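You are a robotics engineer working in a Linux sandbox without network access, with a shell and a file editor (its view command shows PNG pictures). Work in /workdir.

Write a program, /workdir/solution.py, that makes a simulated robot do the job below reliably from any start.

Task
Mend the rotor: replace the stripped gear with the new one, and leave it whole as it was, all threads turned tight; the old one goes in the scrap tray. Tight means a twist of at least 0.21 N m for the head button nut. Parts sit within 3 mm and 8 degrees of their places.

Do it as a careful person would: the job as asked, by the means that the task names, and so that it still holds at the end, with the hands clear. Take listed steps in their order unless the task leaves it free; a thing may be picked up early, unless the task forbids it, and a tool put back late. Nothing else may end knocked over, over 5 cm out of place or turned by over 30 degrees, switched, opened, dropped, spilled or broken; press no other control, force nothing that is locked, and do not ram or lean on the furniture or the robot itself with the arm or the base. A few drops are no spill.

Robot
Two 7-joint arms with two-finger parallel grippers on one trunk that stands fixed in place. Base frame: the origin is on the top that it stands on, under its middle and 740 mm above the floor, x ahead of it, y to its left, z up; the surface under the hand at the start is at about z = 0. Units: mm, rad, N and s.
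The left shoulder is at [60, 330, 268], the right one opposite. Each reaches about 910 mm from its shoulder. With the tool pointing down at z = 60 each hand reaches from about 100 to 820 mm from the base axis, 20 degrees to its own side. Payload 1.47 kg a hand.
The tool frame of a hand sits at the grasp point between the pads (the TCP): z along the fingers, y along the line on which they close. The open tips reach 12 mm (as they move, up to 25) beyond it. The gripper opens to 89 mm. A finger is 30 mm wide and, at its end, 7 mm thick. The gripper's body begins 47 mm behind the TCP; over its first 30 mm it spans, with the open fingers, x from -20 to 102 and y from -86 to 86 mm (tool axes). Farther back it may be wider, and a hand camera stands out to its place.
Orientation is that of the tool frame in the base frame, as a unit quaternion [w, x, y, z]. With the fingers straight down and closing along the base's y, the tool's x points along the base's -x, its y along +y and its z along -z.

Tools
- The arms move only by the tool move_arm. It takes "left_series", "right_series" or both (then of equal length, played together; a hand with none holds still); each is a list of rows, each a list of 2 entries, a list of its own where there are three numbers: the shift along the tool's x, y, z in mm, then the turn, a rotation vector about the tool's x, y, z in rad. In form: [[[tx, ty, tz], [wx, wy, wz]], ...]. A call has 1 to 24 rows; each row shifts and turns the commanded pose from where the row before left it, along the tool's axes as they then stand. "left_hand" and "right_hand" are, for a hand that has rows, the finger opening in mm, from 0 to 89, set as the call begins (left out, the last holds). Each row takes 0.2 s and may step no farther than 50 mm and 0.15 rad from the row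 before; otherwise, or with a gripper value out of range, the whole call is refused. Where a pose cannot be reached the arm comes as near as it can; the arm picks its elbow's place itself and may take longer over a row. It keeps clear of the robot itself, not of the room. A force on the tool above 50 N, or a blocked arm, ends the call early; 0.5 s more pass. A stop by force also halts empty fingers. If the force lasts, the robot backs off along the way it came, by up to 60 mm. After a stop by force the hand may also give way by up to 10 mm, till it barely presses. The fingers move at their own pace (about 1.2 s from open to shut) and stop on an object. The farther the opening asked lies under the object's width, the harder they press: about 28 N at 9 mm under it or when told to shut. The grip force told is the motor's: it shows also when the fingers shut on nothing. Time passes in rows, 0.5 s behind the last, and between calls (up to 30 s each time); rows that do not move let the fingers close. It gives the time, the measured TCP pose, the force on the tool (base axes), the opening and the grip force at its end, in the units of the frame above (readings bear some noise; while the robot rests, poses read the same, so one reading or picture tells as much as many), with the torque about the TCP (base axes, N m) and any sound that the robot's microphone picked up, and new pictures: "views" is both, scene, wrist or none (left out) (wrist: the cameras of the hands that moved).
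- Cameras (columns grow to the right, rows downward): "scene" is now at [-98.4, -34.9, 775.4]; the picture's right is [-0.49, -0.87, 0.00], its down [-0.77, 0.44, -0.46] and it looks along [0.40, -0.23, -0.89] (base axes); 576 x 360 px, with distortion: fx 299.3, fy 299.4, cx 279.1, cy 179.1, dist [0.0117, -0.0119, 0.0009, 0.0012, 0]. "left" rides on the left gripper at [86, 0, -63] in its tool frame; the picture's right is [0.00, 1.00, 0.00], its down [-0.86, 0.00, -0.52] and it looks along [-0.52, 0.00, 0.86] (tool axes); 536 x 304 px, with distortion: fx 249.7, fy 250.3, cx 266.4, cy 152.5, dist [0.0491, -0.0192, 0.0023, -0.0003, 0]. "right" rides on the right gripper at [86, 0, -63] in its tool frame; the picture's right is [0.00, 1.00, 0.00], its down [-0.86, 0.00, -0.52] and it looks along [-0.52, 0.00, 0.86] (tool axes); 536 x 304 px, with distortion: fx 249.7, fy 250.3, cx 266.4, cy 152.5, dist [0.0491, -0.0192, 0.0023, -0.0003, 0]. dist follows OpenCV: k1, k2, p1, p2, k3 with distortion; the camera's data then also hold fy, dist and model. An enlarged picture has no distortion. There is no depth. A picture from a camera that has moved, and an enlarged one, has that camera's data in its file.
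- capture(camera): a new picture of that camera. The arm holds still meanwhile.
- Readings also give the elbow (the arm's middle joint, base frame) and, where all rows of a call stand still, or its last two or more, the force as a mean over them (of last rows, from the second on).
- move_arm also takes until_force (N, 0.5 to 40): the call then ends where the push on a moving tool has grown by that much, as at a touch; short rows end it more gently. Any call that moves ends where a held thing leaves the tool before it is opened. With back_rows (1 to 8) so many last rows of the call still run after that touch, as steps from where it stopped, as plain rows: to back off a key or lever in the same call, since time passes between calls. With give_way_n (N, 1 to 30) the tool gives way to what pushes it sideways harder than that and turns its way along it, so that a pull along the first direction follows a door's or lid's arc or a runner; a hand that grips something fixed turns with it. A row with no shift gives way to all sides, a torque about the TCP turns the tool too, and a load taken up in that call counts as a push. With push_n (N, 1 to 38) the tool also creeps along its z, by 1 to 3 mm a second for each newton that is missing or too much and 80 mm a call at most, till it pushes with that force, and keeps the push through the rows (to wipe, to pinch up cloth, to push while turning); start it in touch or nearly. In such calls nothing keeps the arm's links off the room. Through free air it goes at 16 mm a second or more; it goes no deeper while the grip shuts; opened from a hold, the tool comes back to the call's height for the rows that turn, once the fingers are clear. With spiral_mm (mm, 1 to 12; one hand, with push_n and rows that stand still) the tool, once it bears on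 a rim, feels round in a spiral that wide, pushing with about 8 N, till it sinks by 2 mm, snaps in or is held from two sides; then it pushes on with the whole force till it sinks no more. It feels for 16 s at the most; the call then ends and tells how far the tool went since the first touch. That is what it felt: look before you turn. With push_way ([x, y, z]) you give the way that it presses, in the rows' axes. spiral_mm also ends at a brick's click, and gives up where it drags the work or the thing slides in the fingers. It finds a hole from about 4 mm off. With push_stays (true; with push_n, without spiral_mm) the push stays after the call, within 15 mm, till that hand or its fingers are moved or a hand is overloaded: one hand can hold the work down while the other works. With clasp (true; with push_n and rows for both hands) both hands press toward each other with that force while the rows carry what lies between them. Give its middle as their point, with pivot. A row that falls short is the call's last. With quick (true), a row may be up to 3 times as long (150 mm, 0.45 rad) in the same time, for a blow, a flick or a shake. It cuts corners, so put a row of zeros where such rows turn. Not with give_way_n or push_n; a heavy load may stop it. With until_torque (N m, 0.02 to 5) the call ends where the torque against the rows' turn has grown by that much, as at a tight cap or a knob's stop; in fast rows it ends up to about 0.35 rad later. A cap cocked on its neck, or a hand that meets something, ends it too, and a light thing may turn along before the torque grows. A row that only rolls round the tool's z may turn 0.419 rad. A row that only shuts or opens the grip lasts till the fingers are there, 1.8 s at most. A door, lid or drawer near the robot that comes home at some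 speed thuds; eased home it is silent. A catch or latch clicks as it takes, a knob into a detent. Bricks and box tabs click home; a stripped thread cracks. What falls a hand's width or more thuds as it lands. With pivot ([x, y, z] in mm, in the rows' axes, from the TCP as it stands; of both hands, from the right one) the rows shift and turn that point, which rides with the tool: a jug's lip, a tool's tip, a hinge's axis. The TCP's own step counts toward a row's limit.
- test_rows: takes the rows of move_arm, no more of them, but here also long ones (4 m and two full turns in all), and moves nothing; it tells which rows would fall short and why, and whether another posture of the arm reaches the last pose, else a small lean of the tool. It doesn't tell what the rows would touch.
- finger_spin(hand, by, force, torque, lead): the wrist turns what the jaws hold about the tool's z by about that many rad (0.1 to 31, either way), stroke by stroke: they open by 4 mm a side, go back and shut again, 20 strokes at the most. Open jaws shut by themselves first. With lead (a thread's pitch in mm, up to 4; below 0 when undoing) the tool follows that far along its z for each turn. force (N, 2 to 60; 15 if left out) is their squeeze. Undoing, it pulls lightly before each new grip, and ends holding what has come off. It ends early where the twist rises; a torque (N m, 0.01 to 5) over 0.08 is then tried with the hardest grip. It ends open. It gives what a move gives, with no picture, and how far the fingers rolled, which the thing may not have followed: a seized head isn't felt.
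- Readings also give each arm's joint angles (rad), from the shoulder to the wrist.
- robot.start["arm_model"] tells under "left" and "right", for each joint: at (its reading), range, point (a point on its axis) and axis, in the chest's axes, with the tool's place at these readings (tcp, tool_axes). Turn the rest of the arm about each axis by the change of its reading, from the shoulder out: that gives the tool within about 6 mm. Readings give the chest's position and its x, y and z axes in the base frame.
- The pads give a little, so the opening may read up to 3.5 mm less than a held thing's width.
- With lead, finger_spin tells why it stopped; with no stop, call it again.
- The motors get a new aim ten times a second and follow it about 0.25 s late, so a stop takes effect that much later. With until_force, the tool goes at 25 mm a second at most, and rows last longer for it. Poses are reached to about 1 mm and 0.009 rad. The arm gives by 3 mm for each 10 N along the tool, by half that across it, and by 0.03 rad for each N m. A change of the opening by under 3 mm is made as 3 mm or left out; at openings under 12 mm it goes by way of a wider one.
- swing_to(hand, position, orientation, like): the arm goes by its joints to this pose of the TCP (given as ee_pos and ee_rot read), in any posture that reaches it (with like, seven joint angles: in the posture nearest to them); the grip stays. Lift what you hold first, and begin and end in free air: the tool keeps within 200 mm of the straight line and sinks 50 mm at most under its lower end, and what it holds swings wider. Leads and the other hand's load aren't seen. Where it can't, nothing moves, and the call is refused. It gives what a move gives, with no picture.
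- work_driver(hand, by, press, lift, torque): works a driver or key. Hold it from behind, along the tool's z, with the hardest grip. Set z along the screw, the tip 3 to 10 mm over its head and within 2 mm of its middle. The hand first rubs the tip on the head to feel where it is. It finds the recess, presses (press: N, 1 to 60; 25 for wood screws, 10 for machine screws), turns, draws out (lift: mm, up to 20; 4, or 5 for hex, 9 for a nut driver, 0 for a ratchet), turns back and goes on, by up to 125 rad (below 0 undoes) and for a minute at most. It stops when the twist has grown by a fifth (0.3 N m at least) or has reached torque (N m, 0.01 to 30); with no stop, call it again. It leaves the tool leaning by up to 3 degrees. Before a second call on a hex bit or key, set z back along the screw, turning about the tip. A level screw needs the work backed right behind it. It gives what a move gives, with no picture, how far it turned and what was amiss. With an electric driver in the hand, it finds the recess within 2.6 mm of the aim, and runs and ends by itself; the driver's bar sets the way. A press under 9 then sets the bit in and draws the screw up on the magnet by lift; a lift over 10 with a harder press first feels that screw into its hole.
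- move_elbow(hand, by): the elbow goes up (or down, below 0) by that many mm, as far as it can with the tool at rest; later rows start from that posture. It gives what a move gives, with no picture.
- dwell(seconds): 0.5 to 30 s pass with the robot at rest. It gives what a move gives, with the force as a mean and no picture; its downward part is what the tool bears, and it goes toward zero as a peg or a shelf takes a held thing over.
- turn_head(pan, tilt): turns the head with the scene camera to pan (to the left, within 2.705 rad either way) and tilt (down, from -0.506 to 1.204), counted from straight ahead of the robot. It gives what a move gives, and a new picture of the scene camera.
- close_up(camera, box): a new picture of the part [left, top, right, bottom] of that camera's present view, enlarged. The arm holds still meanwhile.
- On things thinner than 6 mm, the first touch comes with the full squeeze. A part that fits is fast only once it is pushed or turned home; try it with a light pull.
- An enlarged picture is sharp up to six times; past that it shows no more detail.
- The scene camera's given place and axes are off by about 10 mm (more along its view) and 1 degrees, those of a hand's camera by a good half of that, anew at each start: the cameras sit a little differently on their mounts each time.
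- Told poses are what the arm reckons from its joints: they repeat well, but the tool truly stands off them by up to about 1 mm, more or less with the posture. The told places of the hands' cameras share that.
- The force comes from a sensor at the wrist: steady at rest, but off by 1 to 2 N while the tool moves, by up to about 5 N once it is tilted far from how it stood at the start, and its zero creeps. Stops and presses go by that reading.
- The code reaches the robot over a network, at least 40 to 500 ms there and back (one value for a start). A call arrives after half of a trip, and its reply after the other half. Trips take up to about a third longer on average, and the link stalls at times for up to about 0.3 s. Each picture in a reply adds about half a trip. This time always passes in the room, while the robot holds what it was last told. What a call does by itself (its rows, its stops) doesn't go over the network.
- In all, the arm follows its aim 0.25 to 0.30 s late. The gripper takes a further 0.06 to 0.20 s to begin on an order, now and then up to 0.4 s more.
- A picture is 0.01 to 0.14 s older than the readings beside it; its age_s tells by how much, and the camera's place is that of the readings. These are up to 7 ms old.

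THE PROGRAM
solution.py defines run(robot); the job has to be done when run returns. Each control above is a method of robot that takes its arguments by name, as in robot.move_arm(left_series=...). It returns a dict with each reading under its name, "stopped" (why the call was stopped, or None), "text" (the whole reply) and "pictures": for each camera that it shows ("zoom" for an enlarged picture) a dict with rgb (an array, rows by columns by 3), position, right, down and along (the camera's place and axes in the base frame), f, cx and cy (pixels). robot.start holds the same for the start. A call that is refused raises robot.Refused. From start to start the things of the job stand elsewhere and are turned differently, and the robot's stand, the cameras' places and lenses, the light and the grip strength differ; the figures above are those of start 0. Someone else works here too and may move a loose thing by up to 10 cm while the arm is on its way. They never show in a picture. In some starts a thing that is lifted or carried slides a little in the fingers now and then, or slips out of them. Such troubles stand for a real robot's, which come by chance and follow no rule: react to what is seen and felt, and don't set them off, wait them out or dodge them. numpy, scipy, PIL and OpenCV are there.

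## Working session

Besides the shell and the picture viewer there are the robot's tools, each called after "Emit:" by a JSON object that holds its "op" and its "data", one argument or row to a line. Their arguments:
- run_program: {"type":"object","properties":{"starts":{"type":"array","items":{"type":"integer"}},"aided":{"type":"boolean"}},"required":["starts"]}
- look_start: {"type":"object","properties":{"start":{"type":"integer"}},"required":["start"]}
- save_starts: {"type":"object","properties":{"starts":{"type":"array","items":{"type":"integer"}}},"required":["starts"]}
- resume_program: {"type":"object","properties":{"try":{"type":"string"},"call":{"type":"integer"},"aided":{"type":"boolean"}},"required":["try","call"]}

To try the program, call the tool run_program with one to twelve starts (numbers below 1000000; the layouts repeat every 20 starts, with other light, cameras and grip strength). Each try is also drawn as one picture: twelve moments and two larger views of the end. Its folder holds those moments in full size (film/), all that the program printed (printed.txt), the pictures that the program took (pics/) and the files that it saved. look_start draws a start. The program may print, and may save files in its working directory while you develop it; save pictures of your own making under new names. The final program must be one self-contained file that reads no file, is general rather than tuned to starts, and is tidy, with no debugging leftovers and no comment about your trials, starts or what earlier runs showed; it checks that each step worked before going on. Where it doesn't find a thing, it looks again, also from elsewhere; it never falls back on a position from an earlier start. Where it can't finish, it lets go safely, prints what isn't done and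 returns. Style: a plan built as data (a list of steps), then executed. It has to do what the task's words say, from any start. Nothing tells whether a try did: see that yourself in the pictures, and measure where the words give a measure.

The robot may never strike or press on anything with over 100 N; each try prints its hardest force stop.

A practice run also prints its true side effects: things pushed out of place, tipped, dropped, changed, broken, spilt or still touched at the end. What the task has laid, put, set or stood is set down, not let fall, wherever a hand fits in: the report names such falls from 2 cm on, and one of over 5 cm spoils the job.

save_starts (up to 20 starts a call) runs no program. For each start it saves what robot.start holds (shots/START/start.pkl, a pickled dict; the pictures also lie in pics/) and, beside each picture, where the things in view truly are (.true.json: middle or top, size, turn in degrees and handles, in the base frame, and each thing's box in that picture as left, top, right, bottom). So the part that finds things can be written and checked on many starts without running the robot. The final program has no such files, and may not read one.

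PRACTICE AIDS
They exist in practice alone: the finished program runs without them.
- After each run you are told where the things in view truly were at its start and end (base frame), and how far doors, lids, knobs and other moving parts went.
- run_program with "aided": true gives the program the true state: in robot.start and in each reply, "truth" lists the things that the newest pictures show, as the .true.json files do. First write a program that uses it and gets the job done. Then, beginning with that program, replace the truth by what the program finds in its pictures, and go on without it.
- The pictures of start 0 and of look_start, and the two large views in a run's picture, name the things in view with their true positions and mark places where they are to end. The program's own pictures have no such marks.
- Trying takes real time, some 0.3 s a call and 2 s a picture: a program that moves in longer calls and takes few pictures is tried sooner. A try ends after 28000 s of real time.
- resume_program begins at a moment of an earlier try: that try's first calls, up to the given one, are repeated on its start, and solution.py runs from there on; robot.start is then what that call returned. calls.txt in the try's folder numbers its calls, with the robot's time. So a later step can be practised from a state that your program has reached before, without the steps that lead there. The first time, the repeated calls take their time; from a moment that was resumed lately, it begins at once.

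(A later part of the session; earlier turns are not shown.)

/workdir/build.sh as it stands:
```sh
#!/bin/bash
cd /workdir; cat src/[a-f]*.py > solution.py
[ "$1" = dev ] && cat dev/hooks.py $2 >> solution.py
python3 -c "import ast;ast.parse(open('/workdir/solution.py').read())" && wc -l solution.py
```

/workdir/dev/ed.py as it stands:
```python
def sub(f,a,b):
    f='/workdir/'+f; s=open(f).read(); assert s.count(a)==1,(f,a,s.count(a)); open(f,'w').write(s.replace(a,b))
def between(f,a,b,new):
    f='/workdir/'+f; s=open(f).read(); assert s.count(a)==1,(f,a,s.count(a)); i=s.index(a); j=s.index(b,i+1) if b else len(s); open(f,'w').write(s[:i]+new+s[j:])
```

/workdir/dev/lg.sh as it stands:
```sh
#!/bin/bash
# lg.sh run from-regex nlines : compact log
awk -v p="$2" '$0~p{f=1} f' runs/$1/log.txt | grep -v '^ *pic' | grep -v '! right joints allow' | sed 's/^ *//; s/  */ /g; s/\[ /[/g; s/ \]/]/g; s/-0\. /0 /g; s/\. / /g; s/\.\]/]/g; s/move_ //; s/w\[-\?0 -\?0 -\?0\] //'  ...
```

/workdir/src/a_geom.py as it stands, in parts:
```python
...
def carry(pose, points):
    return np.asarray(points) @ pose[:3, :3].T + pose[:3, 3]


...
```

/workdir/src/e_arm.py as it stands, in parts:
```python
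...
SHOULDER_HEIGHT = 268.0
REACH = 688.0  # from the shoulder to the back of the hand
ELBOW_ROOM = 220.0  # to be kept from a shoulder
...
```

View /tmp/m.png

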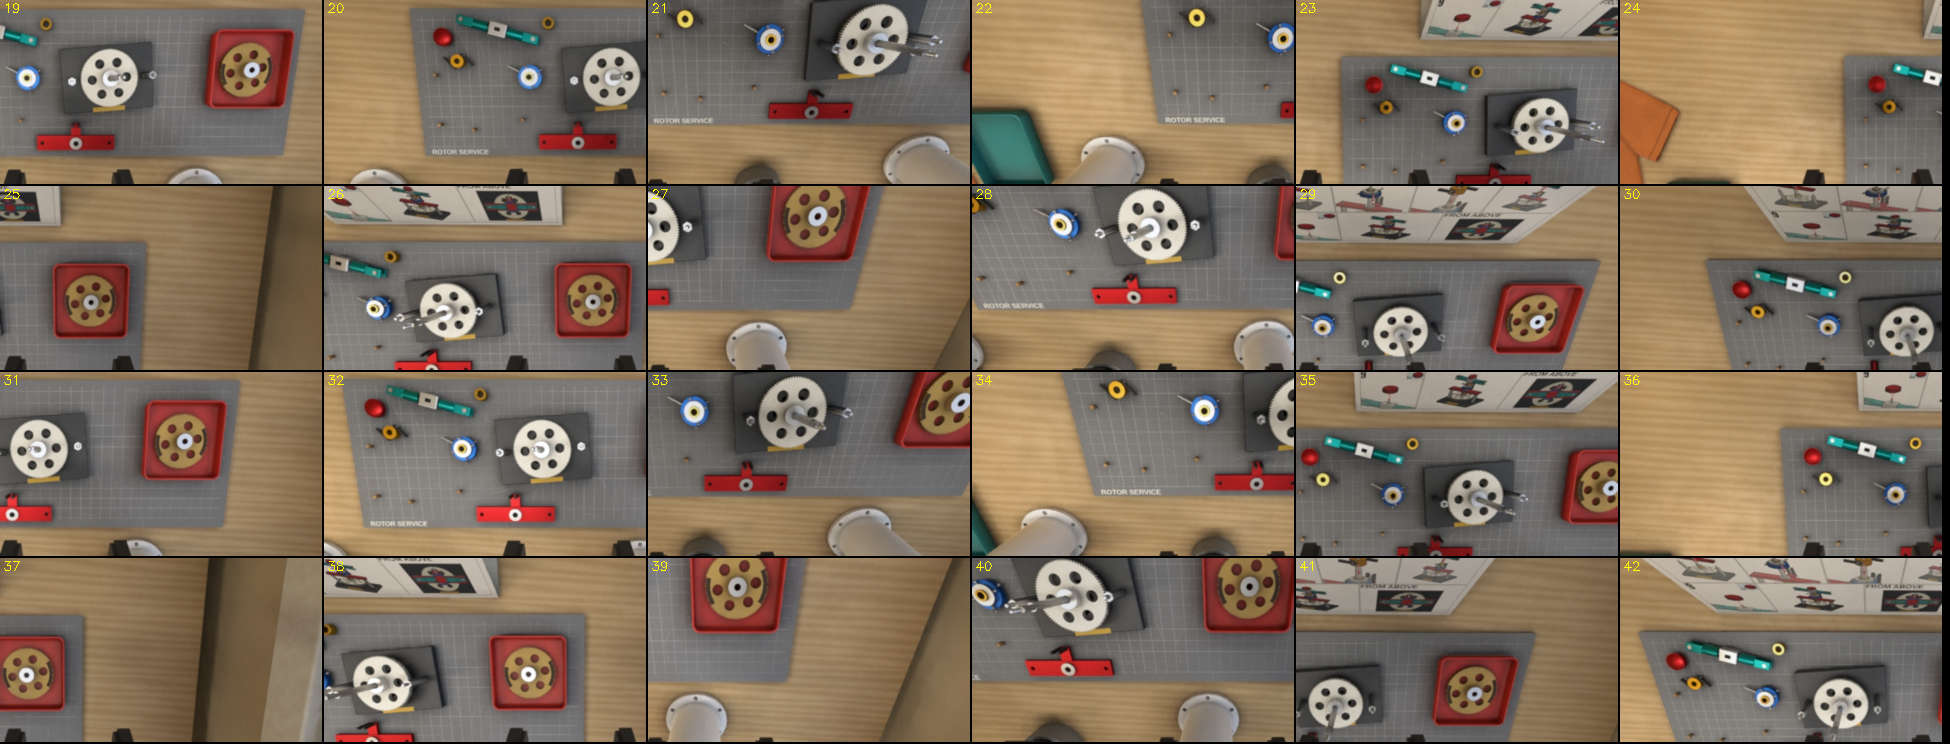

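```bash
cd /workdir && dev/lg.sh 037_start11 "> pick_up" 60 210 | grep -v close_up
```

```text
> pick_up new gear
> locate new gear
#31 t526.5 n6 d[-154.8 -120.5 116.4] w[0.09 0.12 -0.65] p[96.8,120.1,234.8] F[0.1,0.6,-0.5] Mz0.01 gap42.1/0.0 q[1.3,-0.2,0.3,2.2,-0.1,0.9,1.0] 
#33 t529.3 n13 d[-1.3 -52.5 -0.2] w[0.34 0 -1.77] p[64.5,122.0,234.0] F[-0.1,0.8,-0.6] Mz0.01 gap42.1/0.0 q[1.4,-0.2,0.2,2.3,0.1,0.9,-0.1] 
! right hand out of reach, approached as far as the arm can: row 8 (row 8: the arm would meet the other arm; short by 4.0 mm and 0.122 rad)
#34 t530.3 n6 d[10.6 -24.3 1.8] w[0.16 0 -0.79] p[64.6,122.0,234.1] F[-0.2,0.7,-0.6] Mz0.02 gap42.1/0.0 q[1.4,-0.2,0.2,2.3,0.1,0.9,-0.1] 
! right hand out of reach, approached as far as the arm can: row 1 (row 1: the arm would meet the other arm; short by 5.0 mm and 0.14 rad)
> spot new gear [1 9 17 25 33 41 49] ([65.34 95.5 7.12],70)
fit 9s/2p agree 0.87 d[-0.8 0.4 -1.1] w[0 0 3.3] -> [61.2 95.7 -0.1 52 0]
fit 9s/2p agree 0.86 d[-6.3 -2 -24.1] w[0 0 3.2] -> [61.3 95.9 0.9 51.9 0]
< spot [61.2 95.7 -0.1 52 0] 
> settled new gear [61.2 95.7 -0.1 52 0]
fit 9s/2p agree 0.84 d[-0.2 0 -0.1] w[0.1 0.9 -0] -> [61.1 95.5 -0.2 51.9 0.9]
fit 9s/2p agree 0.84 d[0 0 -0] -> [61.1 95.5 -0.2 51.9 0.9]
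fit 9s/2p agree 0.87 d[0.2 0 -0.1] -> [61.2 95.7 -0.1 52 0]
< settled [61.2 95.7 0 52 0] 
< locate [61.2 95.7 0 52 0] err [0.2 0.7 0] -0.0
> best_grasp new gear
#36 t530.3 test_rows 
< best_grasp ([61.2 95.7 0 -68 0],G27.3,[66.5 97.8 39.1 22 148],41.3) 
#37 t533.7 n15 d[-19.6 13.7 -4.1] w[0.23 -0.75 1.22] {'right_hand': 41.3} p[64.2,121.2,234.4] F[-0.1,0.7,-0.6] Mz0.02 gap42.1/0.0 q[1.4,-0.2,0.2,2.3,0.1,0.9,-0.1] 
! right hand out of reach, approached as far as the arm can: row 1 (row 1: the arm would meet the other arm; short by 2.0 mm and 0.087 rad)
#38 t538.9 n15 d[-17.9 11.7 -2.9] w[0.22 -0.74 1.2] p[65.0,99.1,239.1] F[0.1,0.2,-0.3] Mz0.03 gap42.1/0.2 q[-0.6,-0.7,1.6,1.9,0.9,1.9,0.4] 
#39 t540.5 n4 d[82.3 1 131.9] {'right_hand': 41.3} p[67.3,99.0,83.5] F[-0.2,0.4,-0.3] Mz0.06 gap42.1/0.1 q[-0.8,-0.7,1.9,2.0,1.0,1.5,0.3] 
#40 t541.5 n1 d[-0.5 0 0] p[66.8,99.0,83.4] F[-0.3,0.2,-0.4] Mz0.03 gap42.1/0.1 q[-0.7,-0.7,1.9,2.0,1.0,1.5,0.3] 
> still_there new gear
fit 9s/1p agree 0.76 d[1.5 -0.8 0.6] -> [62.7 96.4 0.6 52 0]
< still_there True [61.2 95.7 0 52 0] err [0.2 0.7 0] -0.0
> reach_down new gear [66.5 97.8 39.1 22 148]
#42 t544.6 n1 d[23.4 0.2 38.3] w[0 -0.01 0] {'until_force': 5} p[66.2,98.8,39.2] F[-0.2,0.3,-0.2] Mz0.04 gap42.1/0.1 q[-0.8,-0.8,2.1,2.0,1.1,1.4,0.3] 
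> still_there new gear
fit 9s/1p agree 0.30 d[0.9 -0.2 0.1] w[0 0 -0.2] -> [61.9 96.3 0.1 51.7 0]
< still_there True [61.2 95.7 0 52 0] err [0.2 0.7 0] -0.0
#44 t546.7 n1 d[0 0 0] {'right_hand': 16.3} p[66.2,98.7,39.2] F[-0.2,0.1,0.1] Mz0.04 gap26.6/27.6 q[-0.8,-0.8,2.1,2.0,1.1,1.4,0.3] 
#45 t547.9 n2 d[-10.6 0 -17] p[66.4,99.1,59.6] F[0.1,0.2,-1.2] Mz0.03 gap26.6/28.2 q[-0.8,-0.7,2.0,2.0,1.0,1.5,0.3] 
~ new gear [61 96 20 172] tilt 0
< pick_up held new gear [60.8 96.7 20.4 -68 0.4] err [-0.2 0.7 0.4] -0.0
< get_hold held new gear [60.8 96.7 20.4 -68 0.4] err [-0.2 0.7 0.4] -0.0
< take_properly held new gear [60.8 96.7 20.4 -68 0.4] err [-0.2 0.7 0.4] -0.0
> slide_on new gear
> over_mast new gear [0 5.8 39.2 90 148.4]
> carry_to [310.8 -139.3 240 4.3 148.4]
#46 t549.4 n1 d[0 0 0] {'hand': 'right','by': 200} p[66.3,98.9,58.8] F[-0.1,0.2,-1.2] Mz0.03 gap26.6/28.4 q[-1.3,-0.4,2.6,2.1,0.7,1.2,0.5] 
! right hand out of reach, approached as far as the arm can: row 1
#47 t555.3 n24 d[51.4 272.9 -236.5] w[0.15 0.01 0.25] p[297.7,-125.0,232.3] F[-0.3,-0.3,-1.3] Mz0.0 gap26.6/28.2 q[-1.6,0.2,2.2,2.2,0.1,1.6,0.5] 
~ new gear [291 -126 193 156] tilt 0
#48 t556.6 n2 d[6.9 14.4 -12.2] w[0.01 0 0.01] p[310.4,-138.1,239.1] F[-0.7,0.4,-1.5] Mz0.05 gap26.6/27.7 q[-1.6,0.2,2.2,2.1,0.1,1.6,0.5] 
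~ new gear [304 -138 200 155] tilt 0
#49 t557.6 n1 d[0 0.5 -0.1] p[311.7,-138.8,239.1] F[-0.2,0.0,-1.0] Mz0.02 gap26.6/28.1 q[-1.6,0.2,2.2,2.1,0.1,1.6,0.5] 
< carry_to held new gear [305.9 -139.3 199.9 -85.5 0.1] err [0.9 -0.3 0.9] -0.5
> rotor_in_place
fit 6s/1p agree 0.97 d[-0.2 1 -0.1] -> [306 -139.5 9 -85.7 0]
< rotor_in_place True held new gear [305.9 -139.3 199.9 -85.5 0.1] err [0.9 -0.3 0.9] -0.5
< over_mast held new gear [305.9 -139.3 199.9 -85.5 0.1] err [0.9 -0.3 0.9] -0.5
> check_hold
```

```bash
cd /workdir && cat > /tmp/e5.py <<'EOF'
import sys; sys.path.insert(0,'/workdir/dev')
from ed import *
E='src/e_arm.py'
between(E,"        back, camera, other = ","            out = np.append",'''        camera, body, back, other = (100, 0, -70), (0, 0, -150), (0, 0, -250), self.shoulder * (1, -1)
        height = carry(tool, back)[2] - SHOULDER_HEIGHT
        shortest, longest = np.interp(height, (60, 210), (205, 170)), np.sqrt(REACH ** 2 - height ** 2)
        for point, centre, least, most in ((back, other, ELBOW_ROOM, np.inf), (camera, other, 165, np.inf),
                                           (body, (0, 0), 120, np.inf), (back, self.shoulder, shortest, longest)):
''')
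EOF
python3 /tmp/e5.py && ./build.sh dev
```

```text
1748 solution.py
```

Emit:
{"op": "run_program", "data": {
  "starts": [9,5,6,16,17,22,60,61,63,64,67,72],
  "aided": true
}}

```text
start 9: the program ran to its end; ended at 971 s after 508 calls; force stops 0; side effects: none; picture: runs/038_start9/film.png
truly, at the start (base frame, mm): mast stand middle [294.0, -157.0, 88.0], turned -76.0 degrees; tail drive gear middle [294.0, -157.0, 39.0], turned -76.0 degrees; new gear middle [144.0, 51.0, 20.0], turned -123.0 degrees; bearing bridge middle [306.0, -154.0, 96.0], turned -76.0 degrees; swashplate middle [305.0, -154.0, 105.0], turned -76.0 degrees; swash driver middle [294.0, -157.0, 124.0], turned -76.0 degrees; rotor hub middle [294.0, -157.0, 145.0], turned -76.0 degrees; head button nut middle [294.0, -157.0, 163.0], turned -76.0 degrees; stripped gear middle [294.0, -157.0, 54.0], turned -76.0 degrees; scrap top [311.0, -402.0, 13.0], turned -90.0 degrees; scrap tray middle [311.0, -402.0, 22.0], turned -90.0 degrees; rotor leaflet middle [550.0, -193.0, 133.0], turned -90.0 degrees
truly, at the end (base frame, mm): mast stand middle [294.0, -157.0, 88.0], turned -76.0 degrees; tail drive gear middle [294.0, -157.0, 39.0], turned -76.0 degrees; new gear middle [294.0, -157.0, 54.0], turned -134.0 degrees; bearing bridge middle [306.0, -154.0, 96.0], turned -76.0 degrees; swashplate middle [305.0, -154.0, 105.0], turned -76.0 degrees; swash driver middle [294.0, -157.0, 124.0], turned -76.0 degrees; rotor hub middle [294.0, -157.0, 145.0], turned -77.0 degrees; head button nut middle [294.0, -157.0, 163.0], turned 7.0 degrees; stripped gear middle [311.0, -401.0, 24.0], turned -135.0 degrees; scrap top [311.0, -402.0, 13.0], turned -90.0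 degrees; scrap tray middle [311.0, -402.0, 22.0], turned -90.0 degrees; rotor leaflet middle [550.0, -193.0, 133.0], turned -90.0 degrees; grey kit board middle [282.0, -142.0, 11.0], turned -90.0 degrees
set_aside nut: stopped in row 24 (right hand): the held thing left the tool; the commanded pose is now the measured one
The nut is tight at 0.31 N m.
The rotor is mended.
t 970.6 calls 508 pics 103

start 5: the program ran to its end; ended at 998 s after 476 calls; force stops 0; side effects: none; picture: runs/038_start5/film.png
truly, at the start (base frame, mm): mast stand middle [271.0, -179.0, 88.0], turned -74.0 degrees; tail drive gear middle [271.0, -179.0, 39.0], turned -74.0 degrees; new gear middle [149.0, 24.0, 20.0], turned 99.0 degrees; bearing bridge middle [283.0, -175.0, 96.0], turned -74.0 degrees; swashplate middle [282.0, -175.0, 105.0], turned -74.0 degrees; swash driver middle [271.0, -179.0, 124.0], turned -74.0 degrees; rotor hub middle [271.0, -179.0, 145.0], turned -74.0 degrees; head button nut middle [271.0, -179.0, 163.0], turned -74.0 degrees; stripped gear middle [271.0, -179.0, 54.0], turned -74.0 degrees; scrap top [315.0, -402.0, 13.0], turned -89.0 degrees; scrap tray middle [315.0, -402.0, 22.0], turned -89.0 degrees; rotor leaflet middle [544.0, -122.0, 133.0], turned -91.0 degrees; grey kit board middle [280.0, -143.0, 11.0], turned -89.0 degrees
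truly, at the end (base frame, mm): mast stand middle [271.0, -179.0, 88.0], turned -74.0 degrees; tail drive gear middle [271.0, -179.0, 39.0], turned -74.0 degrees; new gear middle [271.0, -179.0, 54.0], turned 46.0 degrees; bearing bridge middle [283.0, -175.0, 96.0], turned -74.0 degrees; swashplate middle [283.0, -175.0, 105.0], turned -74.0 degrees; swash driver middle [271.0, -179.0, 124.0], turned -74.0 degrees; rotor hub middle [271.0, -178.0, 145.0], turned -74.0 degrees; head button nut middle [271.0, -179.0, 163.0], turned 27.0 degrees; stripped gear middle [316.0, -402.0, 24.0], turned -137.0 degrees; scrap top [316.0, -402.0, 13.0], turned -89.0 degrees; scrap tray middle [316.0, -402.0, 22.0], turned -89.0 degrees; rotor leaflet middle [544.0, -122.0, 133.0], turned -91.0 degrees; grey kit board middle [280.0, -143.0, 11.0], turned -89.0 degrees
The nut is tight at 0.30 N m.
The rotor is mended.
t 997.3 calls 476 pics 91

start 6: the program ran to its end; ended at 839 s after 472 calls; force stops 0; side effects: none; picture: runs/038_start6/film.png
truly, at the start (base frame, mm): mast stand middle [304.0, -150.0, 88.0], turned -94.0 degrees; tail drive gear middle [304.0, -150.0, 39.0], turned -94.0 degrees; new gear middle [144.0, 58.0, 19.0], turned 94.0 degrees; bearing bridge middle [316.0, -151.0, 96.0], turned -94.0 degrees; swashplate middle [316.0, -151.0, 105.0], turned -94.0 degrees; swash driver middle [304.0, -150.0, 124.0], turned -94.0 degrees; rotor hub middle [304.0, -150.0, 145.0], turned -94.0 degrees; head button nut middle [304.0, -150.0, 163.0], turned -94.0 degrees; stripped gear middle [304.0, -150.0, 54.0], turned -94.0 degrees; scrap top [320.0, -400.0, 13.0], turned -90.0 degrees; scrap tray middle [320.0, -400.0, 22.0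], turned -90.0 degrees; grey kit board middle [290.0, -140.0, 11.0], turned -90.0 degrees; rotor leaflet middle [554.0, -221.0, 133.0], turned -88.0 degrees
truly, at the end (base frame, mm): mast stand middle [304.0, -150.0, 88.0], turned -94.0 degrees; tail drive gear middle [304.0, -150.0, 39.0], turned -95.0 degrees; new gear middle [304.0, -150.0, 54.0], turned 85.0 degrees; bearing bridge middle [317.0, -151.0, 96.0], turned -94.0 degrees; swashplate middle [316.0, -151.0, 105.0], turned -93.0 degrees; swash driver middle [304.0, -150.0, 124.0], turned -94.0 degrees; rotor hub middle [304.0, -150.0, 145.0], turned -94.0 degrees; head button nut middle [304.0, -150.0, 163.0], turned 5.0 degrees; stripped gear middle [319.0, -400.0, 24.0], turned -135.0 degrees; scrap top [320.0, -400.0, 13.0], turned -90.0 degrees; scrap tray middle [320.0, -400.0, 22.0], turned -90.0 degrees; rotor leaflet middle [554.0, -221.0, 133.0], turned -88.0 degrees; grey kit board middle [290.0, -140.0, 11.0], turned -90.0 degrees
set_aside hub: the hub has slipped from the fingers
The nut is tight at 0.32 N m.
The rotor is mended.
t 838.9 calls 472 pics 96

start 16: the program ran to its end; ended at 1065 s after 559 calls; force stops 0; side effects: none; picture: runs/038_start16/film.png
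truly, at the start (base frame, mm): mast stand middle [265.0, -180.0, 88.0], turned -116.0 degrees; tail drive gear middle [265.0, -180.0, 39.0], turned -116.0 degrees; new gear middle [158.0, 93.0, 20.0], turned 73.0 degrees; bearing bridge middle [276.0, -186.0, 96.0], turned -116.0 degrees; swashplate middle [275.0, -186.0, 105.0], turned -116.0 degrees; swash driver middle [265.0, -180.0, 124.0], turned -116.0 degrees; rotor hub middle [265.0, -180.0, 145.0], turned -116.0 degrees; head button nut middle [265.0, -180.0, 163.0], turned -116.0 degrees; stripped gear middle [265.0, -180.0, 54.0], turned -116.0 degrees; scrap top [320.0, -400.0, 13.0], turned -90.0 degrees; rotor leaflet middle [554.0, -208.0, 133.0], turned -90.0 degrees; grey kit board middle [290.0, -140.0, 11.0], turned -90.0 degrees; scrap tray middle [320.0, -400.0, 22.0], turned -90.0 degrees
truly, at the end (base frame, mm): mast stand middle [263.0, -180.0, 88.0], turned -117.0 degrees; tail drive gear middle [264.0, -180.0, 39.0], turned -123.0 degrees; new gear middle [263.0, -180.0, 54.0], turned 3.0 degrees; bearing bridge middle [275.0, -185.0, 96.0], turned -117.0 degrees; swashplate middle [274.0, -185.0, 105.0], turned -117.0 degrees; swash driver middle [264.0, -180.0, 124.0], turned -117.0 degrees; rotor hub middle [264.0, -180.0, 145.0], turned -116.0 degrees; head button nut middle [263.0, -180.0, 163.0], turned -18.0 degrees; stripped gear middle [320.0, -399.0, 24.0], turned -135.0 degrees; scrap top [320.0, -400.0, 13.0], turned -90.0 degrees; scrap tray middle [320.0, -400.0, 22.0], turned -90.0 degrees; rotor leaflet middle [554.0, -208.0, 133.0], turned -90.0 degrees; grey kit board middle [290.0, -140.0, 11.0], turned -90.0 degrees
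set_aside hub: stopped in row 5 (right hand): the held thing left the tool; the commanded pose is now the measured one
set_aside bridge: the bridge has slipped from the fingers
mount collar: the collar is no longer where it was
mount bridge: stopped in row 5 (right hand): the held thing left the tool; the commanded pose is now the measured one
The nut is tight at 0.30 N m.
The rotor is mended.
t 1064.8 calls 559 pics 125

start 17: the program ran to its end; ended at 787 s after 447 calls; force stops 0; side effects: none; picture: runs/038_start17/film.png
truly, at the start (base frame, mm): mast stand middle [247.0, -186.0, 88.0], turned -108.0 degrees; tail drive gear middle [247.0, -186.0, 39.0], turned -107.0 degrees; new gear middle [173.0, 76.0, 20.0], turned -121.0 degrees; bearing bridge middle [259.0, -189.0, 96.0], turned -107.0 degrees; swashplate middle [259.0, -189.0, 105.0], turned -107.0 degrees; swash driver middle [247.0, -186.0, 124.0], turned -107.0 degrees; rotor hub middle [247.0, -186.0, 145.0], turned -107.0 degrees; head button nut middle [247.0, -186.0, 163.0], turned -108.0 degrees; stripped gear middle [247.0, -186.0, 54.0], turned -107.0 degrees; scrap top [311.0, -389.0, 13.0], turned -89.0 degrees; rotor leaflet middle [548.0, -217.0, 133.0], turned -91.0 degrees; grey kit board middle [276.0, -129.0, 11.0], turned -89.0 degrees; scrap tray middle [311.0, -389.0, 22.0], turned -89.0 degrees
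truly, at the end (base frame, mm): mast stand middle [247.0, -185.0, 88.0], turned -107.0 degrees; tail drive gear middle [247.0, -185.0, 39.0], turned -112.0 degrees; new gear middle [247.0, -185.0, 54.0], turned -167.0 degrees; bearing bridge middle [259.0, -189.0, 96.0], turned -107.0 degrees; swashplate middle [259.0, -189.0, 105.0], turned -108.0 degrees; swash driver middle [247.0, -185.0, 124.0], turned -107.0 degrees; rotor hub middle [247.0, -185.0, 145.0], turned -107.0 degrees; head button nut middle [247.0, -185.0, 163.0], turned -10.0 degrees; stripped gear middle [312.0, -388.0, 24.0], turned -134.0 degrees; scrap top [311.0, -389.0, 13.0], turned -89.0 degrees; scrap tray middle [311.0, -389.0, 22.0], turned -89.0 degrees; rotor leaflet middle [548.0, -217.0, 133.0], turned -91.0 degrees; grey kit board middle [276.0, -129.0, 11.0], turned -89.0 degrees
set_aside bridge: the bridge touched down too early
The nut is tight at 0.30 N m.
The rotor is mended.
t 787.0 calls 447 pics 94

start 22: the program ran to its end; ended at 1112 s after 634 calls; force stops 0; side effects: none; picture: runs/038_start22/film.png
truly, at the start (base frame, mm): mast stand middle [270.0, -166.0, 88.0], turned -87.0 degrees; tail drive gear middle [270.0, -166.0, 39.0], turned -87.0 degrees; new gear middle [171.0, -7.0, 20.0], turned -94.0 degrees; bearing bridge middle [282.0, -165.0, 96.0], turned -87.0 degrees; swashplate middle [282.0, -165.0, 105.0], turned -87.0 degrees; swash driver middle [270.0, -166.0, 124.0], turned -87.0 degrees; rotor hub middle [270.0, -166.0, 145.0], turned -87.0 degrees; head button nut middle [270.0, -166.0, 163.0], turned -87.0 degrees; stripped gear middle [270.0, -166.0, 54.0], turned -87.0 degrees; scrap top [320.0, -400.0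, 13.0], turned -90.0 degrees; rotor leaflet middle [554.0, -130.0, 133.0], turned -91.0 degrees; grey kit board middle [290.0, -140.0, 11.0], turned -90.0 degrees; scrap tray middle [320.0, -400.0, 22.0], turned -90.0 degrees
truly, at the end (base frame, mm): mast stand middle [270.0, -166.0, 88.0], turned -87.0 degrees; tail drive gear middle [270.0, -166.0, 39.0], turned -93.0 degrees; new gear middle [270.0, -166.0, 54.0], turned -147.0 degrees; bearing bridge middle [282.0, -165.0, 96.0], turned -87.0 degrees; swashplate middle [282.0, -166.0, 105.0], turned -87.0 degrees; swash driver middle [270.0, -166.0, 124.0], turned -87.0 degrees; rotor hub middle [270.0, -166.0, 145.0], turned -88.0 degrees; head button nut middle [270.0, -166.0, 163.0], turned 8.0 degrees; stripped gear middle [319.0, -399.0, 24.0], turned -135.0 degrees; scrap top [320.0, -400.0, 13.0], turned -90.0 degrees; scrap tray middle [320.0, -400.0, 22.0], turned -90.0 degrees; rotor leaflet middle [554.0, -130.0, 133.0], turned -91.0 degrees; grey kit board middle [290.0, -140.0, 11.0], turned -90.0 degrees
mount swashplate: the swashplate is no longer where it was
mount swashplate: the swashplate has slipped from the fingers
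mount swashplate: stopped in row 12 (right hand): the held thing left the tool; the commanded pose is now the measured one
The nut is tight at 0.28 N m.
The rotor is mended.
t 1112.2 calls 634 pics 139

start 60: the program ran to its end; ended at 900 s after 518 calls; force stops 0; side effects: none; picture: runs/038_start60/film.png
truly, at the start (base frame, mm): mast stand middle [282.0, -247.0, 88.0], turned -72.0 degrees; tail drive gear middle [282.0, -247.0, 39.0], turned -72.0 degrees; new gear middle [198.0, -52.0, 20.0], turned -43.0 degrees; bearing bridge middle [294.0, -243.0, 96.0], turned -72.0 degrees; swashplate middle [294.0, -244.0, 105.0], turned -72.0 degrees; swash driver middle [282.0, -247.0, 124.0], turned -72.0 degrees; rotor hub middle [282.0, -247.0, 145.0], turned -72.0 degrees; head button nut middle [282.0, -247.0, 163.0], turned -72.0 degrees; stripped gear middle [282.0, -247.0, 54.0], turned -72.0 degrees; scrap top [317.0, -430.0, 13.0], turned -90.0 degrees; scrap tray middle [317.0, -430.0, 22.0], turned -90.0 degrees; rotor leaflet middle [553.0, -145.0, 133.0], turned -93.0 degrees
truly, at the end (base frame, mm): mast stand middle [282.0, -247.0, 88.0], turned -72.0 degrees; tail drive gear middle [282.0, -247.0, 39.0], turned -72.0 degrees; new gear middle [282.0, -248.0, 54.0], turned -72.0 degrees; bearing bridge middle [294.0, -243.0, 96.0], turned -72.0 degrees; swashplate middle [293.0, -244.0, 105.0], turned -71.0 degrees; swash driver middle [282.0, -248.0, 124.0], turned -72.0 degrees; rotor hub middle [283.0, -247.0, 145.0], turned -72.0 degrees; head button nut middle [282.0, -247.0, 163.0], turned 58.0 degrees; stripped gear middle [317.0, -429.0, 24.0], turned -139.0 degrees; scrap top [317.0, -430.0, 13.0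], turned -90.0 degrees; scrap tray middle [317.0, -430.0, 22.0], turned -90.0 degrees; grey kit board middle [287.0, -169.0, 11.0], turned -90.0 degrees; rotor leaflet middle [553.0, -145.0, 133.0], turned -93.0 degrees
mount new gear: stopped in row 5 (right hand): the held thing left the tool; the commanded pose is now the measured one
start_thread nut: the nut is no longer where it was
The nut is tight at 0.34 N m.
The rotor is mended.
t 900.5 calls 518 pics 114

start 61: the program ran to its end; ended at 765 s after 441 calls; force stops 0; side effects: none; picture: runs/038_start61/film.png
truly, at the start (base frame, mm): mast stand middle [301.0, -149.0, 88.0], turned -146.0 degrees; tail drive gear middle [301.0, -149.0, 39.0], turned -146.0 degrees; new gear middle [131.0, 58.0, 18.0], turned 106.0 degrees; bearing bridge middle [308.0, -159.0, 96.0], turned -146.0 degrees; swashplate middle [308.0, -159.0, 105.0], turned -146.0 degrees; swash driver middle [301.0, -149.0, 124.0], turned -146.0 degrees; rotor hub middle [301.0, -149.0, 145.0], turned -146.0 degrees; head button nut middle [301.0, -149.0, 163.0], turned -146.0 degrees; stripped gear middle [301.0, -149.0, 54.0], turned -146.0 degrees; scrap top [314.0, -401.0, 13.0], turned -90.0 degrees; scrap tray middle [314.0, -401.0, 22.0], turned -90.0 degrees; rotor leaflet middle [548.0, -120.0, 133.0], turned -92.0 degrees; grey kit board middle [286.0, -141.0, 11.0], turned -90.0 degrees
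truly, at the end (base frame, mm): mast stand middle [302.0, -149.0, 88.0], turned -146.0 degrees; tail drive gear middle [302.0, -149.0, 39.0], turned -146.0 degrees; new gear middle [302.0, -149.0, 54.0], turned -146.0 degrees; bearing bridge middle [309.0, -159.0, 96.0], turned -146.0 degrees; swashplate middle [308.0, -159.0, 105.0], turned -145.0 degrees; swash driver middle [301.0, -149.0, 124.0], turned -146.0 degrees; rotor hub middle [302.0, -149.0, 145.0], turned -146.0 degrees; head button nut middle [302.0, -149.0, 163.0], turned -47.0 degrees; stripped gear middle [314.0, -401.0, 24.0], turned 46.0 degrees; scrap top [314.0, -401.0, 13.0], turned -90.0 degrees; scrap tray middle [314.0, -401.0, 22.0], turned -90.0 degrees; grey kit board middle [286.0, -141.0, 11.0], turned -90.0 degrees; rotor leaflet middle [548.0, -120.0, 133.0], turned -92.0 degrees
The nut is tight at 0.30 N m.
The rotor is mended.
t 764.9 calls 441 pics 91

start 63: the program ran to its end; ended at 762 s after 440 calls; force stops 0; side effects: none; picture: runs/038_start63/film.png
truly, at the start (base frame, mm): mast stand middle [268.0, -181.0, 88.0], turned -75.0 degrees; tail drive gear middle [268.0, -181.0, 39.0], turned -75.0 degrees; new gear middle [154.0, 25.0, 20.0], turned 33.0 degrees; bearing bridge middle [280.0, -177.0, 96.0], turned -75.0 degrees; swashplate middle [279.0, -178.0, 105.0], turned -75.0 degrees; swash driver middle [268.0, -181.0, 124.0], turned -75.0 degrees; rotor hub middle [268.0, -181.0, 145.0], turned -75.0 degrees; head button nut middle [268.0, -181.0, 163.0], turned -75.0 degrees; stripped gear middle [268.0, -181.0, 54.0], turned -75.0 degrees; scrap top [320.0, -400.0, 13.0], turned -90.0 degrees; scrap tray middle [320.0,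 -400.0, 22.0], turned -90.0 degrees; rotor leaflet middle [555.0, -123.0, 133.0], turned -91.0 degrees; grey kit board middle [290.0, -140.0, 11.0], turned -90.0 degrees
truly, at the end (base frame, mm): mast stand middle [268.0, -181.0, 88.0], turned -75.0 degrees; tail drive gear middle [268.0, -181.0, 39.0], turned -74.0 degrees; new gear middle [268.0, -180.0, 54.0], turned -13.0 degrees; bearing bridge middle [280.0, -177.0, 96.0], turned -75.0 degrees; swashplate middle [279.0, -178.0, 105.0], turned -75.0 degrees; swash driver middle [268.0, -180.0, 124.0], turned -75.0 degrees; rotor hub middle [268.0, -181.0, 145.0], turned -75.0 degrees; head button nut middle [268.0, -181.0, 163.0], turned 23.0 degrees; stripped gear middle [320.0, -399.0, 24.0], turned -135.0 degrees; scrap top [320.0, -400.0, 13.0], turned -90.0 degrees; scrap tray middle [320.0, -400.0, 22.0], turned -90.0 degrees; rotor leaflet middle [555.0, -123.0, 133.0], turned -91.0 degrees; grey kit board middle [290.0, -140.0, 11.0], turned -90.0 degrees
The nut is tight at 0.30 N m.
The rotor is mended.
t 761.6 calls 440 pics 91

start 64: the program ran to its end; ended at 851 s after 494 calls; force stops 0; side effects: none; picture: runs/038_start64/film.png
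truly, at the start (base frame, mm): mast stand middle [270.0, -135.0, 88.0], turned -94.0 degrees; tail drive gear middle [270.0, -135.0, 39.0], turned -94.0 degrees; new gear middle [168.0, 109.0, 20.0], turned -160.0 degrees; bearing bridge middle [282.0, -135.0, 96.0], turned -94.0 degrees; swashplate middle [282.0, -135.0, 105.0], turned -94.0 degrees; swash driver middle [270.0, -135.0, 124.0], turned -94.0 degrees; rotor hub middle [270.0, -135.0, 145.0], turned -94.0 degrees; head button nut middle [270.0, -135.0, 163.0], turned -94.0 degrees; stripped gear middle [270.0, -135.0, 54.0], turned -94.0 degrees; scrap top [320.0, -350.0, 13.0], turned -90.0 degrees; rotor leaflet middle [556.0, -68.0, 133.0], turned -88.0 degrees; grey kit board middle [290.0, -90.0, 11.0], turned -90.0 degrees; scrap tray middle [320.0, -350.0, 22.0], turned -90.0 degrees
truly, at the end (base frame, mm): mast stand middle [270.0, -135.0, 88.0], turned -94.0 degrees; tail drive gear middle [270.0, -135.0, 39.0], turned -90.0 degrees; new gear middle [270.0, -135.0, 54.0], turned 146.0 degrees; bearing bridge middle [283.0, -135.0, 96.0], turned -94.0 degrees; swashplate middle [282.0, -135.0, 105.0], turned -93.0 degrees; swash driver middle [270.0, -135.0, 124.0], turned -94.0 degrees; rotor hub middle [270.0, -134.0, 145.0], turned -94.0 degrees; head button nut middle [270.0, -135.0, 163.0], turned 7.0 degrees; stripped gear middle [320.0, -350.0, 24.0], turned -135.0 degrees; scrap top [320.0, -350.0, 13.0], turned -90.0 degrees; scrap tray middle [320.0, -350.0, 22.0], turned -90.0 degrees; grey kit board middle [290.0, -90.0, 11.0], turned -90.0 degrees; rotor leaflet middle [556.0, -68.0, 133.0], turned -88.0 degrees
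set_aside swashplate: the swashplate touched down too early
The nut is tight at 0.31 N m.
The rotor is mended.
t 851.0 calls 494 pics 100

start 67: the program ran to its end; ended at 862 s after 487 calls; force stops 0; side effects: none; picture: runs/038_start67/film.png
truly, at the start (base frame, mm): mast stand middle [299.0, -160.0, 88.0], turned -128.0 degrees; tail drive gear middle [299.0, -160.0, 39.0], turned -128.0 degrees; new gear middle [139.0, 61.0, 19.0], turned 12.0 degrees; bearing bridge middle [308.0, -168.0, 96.0], turned -128.0 degrees; swashplate middle [308.0, -167.0, 105.0], turned -128.0 degrees; swash driver middle [299.0, -160.0, 124.0], turned -128.0 degrees; rotor hub middle [299.0, -160.0, 145.0], turned -128.0 degrees; head button nut middle [299.0, -160.0, 163.0], turned -128.0 degrees; stripped gear middle [299.0, -160.0, 54.0], turned -128.0 degrees; scrap top [314.0, -419.0, 13.0], turned -90.0 degrees; rotor leaflet middle [540.0, -159.0, 133.0], turned -91.0 degrees; scrap tray middle [314.0, -419.0, 22.0], turned -90.0 degrees; grey kit board middle [284.0, -159.0, 11.0], turned -90.0 degrees
truly, at the end (base frame, mm): mast stand middle [299.0, -160.0, 88.0], turned -128.0 degrees; tail drive gear middle [299.0, -160.0, 39.0], turned -127.0 degrees; new gear middle [299.0, -159.0, 54.0], turned -67.0 degrees; bearing bridge middle [308.0, -167.0, 96.0], turned -128.0 degrees; swashplate middle [308.0, -167.0, 105.0], turned -129.0 degrees; swash driver middle [299.0, -160.0, 124.0], turned -129.0 degrees; rotor hub middle [299.0, -159.0, 145.0], turned -129.0 degrees; head button nut middle [299.0, -160.0, 163.0], turned 74.0 degrees; stripped gear middle [314.0, -418.0, 24.0], turned -134.0 degrees; scrap top [314.0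, -418.0, 13.0], turned -90.0 degrees; scrap tray middle [314.0, -418.0, 22.0], turned -90.0 degrees; rotor leaflet middle [540.0, -159.0, 133.0], turned -91.0 degrees; grey kit board middle [284.0, -158.0, 11.0], turned -90.0 degrees
The nut is tight at 0.30 N m.
The rotor is mended.
t 861.6 calls 487 pics 91

start 72: the program ran to its end; ended at 855 s after 453 calls; force stops 0; side effects: none; picture: runs/038_start72/film.png
truly, at the start (base frame, mm): mast stand middle [293.0, -144.0, 88.0], turned -91.0 degrees; tail drive gear middle [293.0, -144.0, 39.0], turned -91.0 degrees; new gear middle [142.0, -69.0, 19.0], turned -117.0 degrees; bearing bridge middle [305.0, -144.0, 96.0], turned -91.0 degrees; swashplate middle [305.0, -144.0, 105.0], turned -91.0 degrees; swash driver middle [293.0, -144.0, 124.0], turned -91.0 degrees; rotor hub middle [293.0, -144.0, 145.0], turned -91.0 degrees; head button nut middle [293.0, -144.0, 163.0], turned -91.0 degrees; stripped gear middle [293.0, -144.0, 54.0], turned -91.0 degrees; scrap top [320.0, -400.0, 13.0], turned -90.0 degrees; rotor leaflet middle [549.0, -136.0, 133.0], turned -91.0 degrees; scrap tray middle [320.0, -400.0, 22.0], turned -90.0 degrees; grey kit board middle [290.0, -140.0, 11.0], turned -90.0 degrees
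truly, at the end (base frame, mm): mast stand middle [293.0, -144.0, 88.0], turned -91.0 degrees; tail drive gear middle [293.0, -144.0, 39.0], turned -91.0 degrees; new gear middle [293.0, -144.0, 54.0], turned -152.0 degrees; bearing bridge middle [306.0, -144.0, 96.0], turned -91.0 degrees; swashplate middle [305.0, -145.0, 105.0], turned -91.0 degrees; swash driver middle [293.0, -144.0, 124.0], turned -92.0 degrees; rotor hub middle [293.0, -144.0, 145.0], turned -91.0 degrees; head button nut middle [293.0, -144.0, 163.0], turned 22.0 degrees; stripped gear middle [321.0, -399.0, 24.0], turned -135.0 degrees; scrap top [320.0, -400.0, 13.0], turned -90.0 degrees; scrap tray middle [320.0, -400.0, 22.0], turned -90.0 degrees; rotor leaflet middle [549.0, -136.0, 133.0], turned -91.0 degrees; grey kit board middle [290.0, -140.0, 11.0], turned -90.0 degrees
set_aside bridge: the bridge has slipped from the fingers
The nut is tight at 0.34 N m.
The rotor is mended.
t 855.1 calls 453 pics 96
```

```bash
cd /workdir && for s in 9 5 6 16 17 22 60 61 63 64 67 72; do echo "== $s"; dev/lg.sh 038_start$s "> take_off old gear" 22 150 | grep "give_way\|~ old\|until_force.: 9" | cut -c1-150 | sed 's/ q\[.*//' ; grep -m1 -o "old gear \[[^]]*\]" runs/038_start$s/log.txt; done
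```

```text
== 9
#208 t424.9 n8 d[0 0 0] {'give_way_n': 2,'right_hand': 16.3} p[299.5,-156.2,81.5] F[-0.4,2.2,-0.3] Mz0.04 gap27.9/27.8
#209 t431.0 n3 d[-70.4 0.3 -112.8] {'until_force': 9} p[299.6,-157.3,214.5] F[-0.1,0.6,-1.4] Mz0.06 gap27.9/28.0
~ old gear [294 -159 176 -76] tilt 0
old gear [ 294. -157.   43.  -76.]
== 5
#179 t417.3 n8 d[0 0 0] {'give_way_n': 2,'right_hand': 16.3} p[275.9,-176.8,81.1] F[1.1,0.6,0.7] Mz0.04 gap27.9/28.3
#180 t423.6 n3 d[-70.5 -0.3 -112.8] {'until_force': 9} p[276.0,-176.6,214.0] F[1.2,0.5,-0.9] Mz0.0 gap27.9/27.8
~ old gear [271 -178 176 -74] tilt 0
old gear [ 271. -179.   43.  -74.]
== 6
#188 t364.3 n8 d[0 0 0] {'give_way_n': 2,'right_hand': 16.3} p[309.6,-151.0,81.5] F[-0.6,1.6,0.1] Mz0.04 gap28.1/27.8
#189 t370.2 n3 d[-70.1 0.4 -113] {'until_force': 9} p[309.8,-151.2,214.5] F[-0.4,0.4,-1.1] Mz0.02 gap28.1/27.7
~ old gear [304 -151 176 -94] tilt 0
~ old gear [319 -400 56 -135] tilt 0
old gear [ 304. -150.   43.  -94.]
== 16
#205 t432.8 n8 d[0 0 0] {'give_way_n': 2,'right_hand': 16.3} p[269.4,-182.6,81.9] F[0.4,-0.1,0.6] Mz0.02 gap28.1/27.9
#206 t438.9 n3 d[-70.5 0.5 -112.8] {'until_force': 9} p[268.6,-182.9,214.9] F[0.8,-0.1,-0.9] Mz0.02 gap28.1/27.5
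~ old gear [264 -181 176 -116] tilt 0
~ old gear [320 -400 55 -135] tilt 0
old gear [ 265. -180.   43. -116.]
== 17
#177 t350.2 n8 d[0 0 0] {'give_way_n': 2,'right_hand': 16.3} p[252.7,-187.5,81.2] F[0.1,-0.2,0.0] Mz-0.01 gap27.9/27.7
#178 t356.1 n3 d[-70.5 0.2 -112.8] {'until_force': 9} p[252.0,-188.1,214.0] F[0.1,0.2,-1.2] Mz0.0 gap27.9/27.5
~ old gear [246 -186 175 -107] tilt 0
old gear [ 247. -186.   43. -107.]
== 22
#174 t356.8 n8 d[0 0 0] {'give_way_n': 2,'right_hand': 16.3} p[274.5,-166.3,81.4] F[-0.7,0.7,-0.1] Mz0.06 gap28.1/28.3
#175 t362.8 n3 d[-70.4 -0.1 -112.9] {'until_force': 9} p[274.9,-165.5,214.4] F[-0.9,0.6,-1.2] Mz0.05 gap28.1/28.1
~ old gear [270 -166 176 -87] tilt 0
~ old gear [320 -400 57 -135] tilt 0
old gear [ 270. -166.   43.  -87.]
== 60
#174 t340.6 n8 d[0 0 0] {'give_way_n': 2,'right_hand': 16.3} p[286.9,-245.8,82.1] F[0.3,-0.5,-0.4] Mz0.02 gap28.1/27.6
#175 t346.6 n3 d[-70.3 -0.9 -112.9] {'until_force': 9} p[286.3,-245.6,214.8] F[0.1,-0.1,-1.1] Mz-0.02 gap28.1/27.8
~ old gear [281 -247 176 -72] tilt 0
~ old gear [316 -430 55 -139] tilt 1
old gear [ 282. -247.   43.  -72.]
== 61
#167 t327.5 n8 d[0 0 0] {'give_way_n': 2,'right_hand': 16.3} p[297.9,-143.5,81.9] F[0.7,0.5,0.3] Mz-0.01 gap28.1/27.8
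~ old gear [301 -149 43 -144] tilt 0
#168 t333.4 n3 d[-70.1 -0.3 -113] {'until_force': 9} p[297.5,-144.3,215.5] F[0.1,-0.2,-0.1] Mz0.01 gap28.1/27.6
~ old gear [301 -150 176 -144] tilt 0
old gear [ 301. -149.   43. -146.]
== 63
#163 t323.6 n8 d[0 0 0] {'give_way_n': 2,'right_hand': 16.3} p[273.3,-179.2,82.1] F[-0.2,-0.9,0.1] Mz-0.01 gap28.1/27.4
#164 t329.5 n3 d[-70.8 0.7 -112.6] {'until_force': 9} p[272.6,-179.6,215.0] F[0.1,-0.8,-1.0] Mz-0.02 gap28.1/28.3
~ old gear [267 -181 176 -75] tilt 0
~ old gear [320 -401 55 -135] tilt 0
old gear [ 268. -181.   43.  -75.]
== 64
#179 t358.3 n8 d[0 0 0] {'give_way_n': 2,'right_hand': 16.3} p[274.5,-135.1,81.1] F[1.4,0.7,-0.4] Mz0.08 gap28.2/28.4
#180 t364.3 n3 d[-70.6 -0.2 -112.7] {'until_force': 9} p[273.9,-135.1,214.7] F[1.2,0.1,-1.8] Mz0.09 gap28.2/28.3
~ old gear [269 -135 176 -94] tilt 0
old gear [ 270. -135.   43.  -94.]
== 67
#207 t405.4 n8 d[0 0 0] {'give_way_n': 2,'right_hand': 16.3} p[302.2,-162.9,82.3] F[-0.3,0.4,0.0] Mz0.02 gap28.1/27.8
#208 t411.4 n3 d[-71 -0.4 -112.5] {'until_force': 9} p[302.4,-162.5,215.0] F[-0.6,0.5,-1.1] Mz-0.01 gap28.1/27.7
~ old gear [298 -159 175 -128] tilt 0
~ old gear [313 -418 56 -134] tilt 0
old gear [ 299. -160.   43. -128.]
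== 72
#189 t390.8 n8 d[0 0 0] {'give_way_n': 2,'right_hand': 16.3} p[300.1,-144.0,81.0] F[0.3,-0.1,-0.4] Mz0.02 gap28.1/28.0
#190 t396.8 n3 d[-70.6 0.5 -112.7] {'until_force': 9} p[299.9,-144.9,213.9] F[0.6,-0.1,-1.3] Mz-0.01 gap28.1/27.8
~ old gear [292 -145 176 -91] tilt 0
old gear [ 293. -144.   43.  -91.]
```

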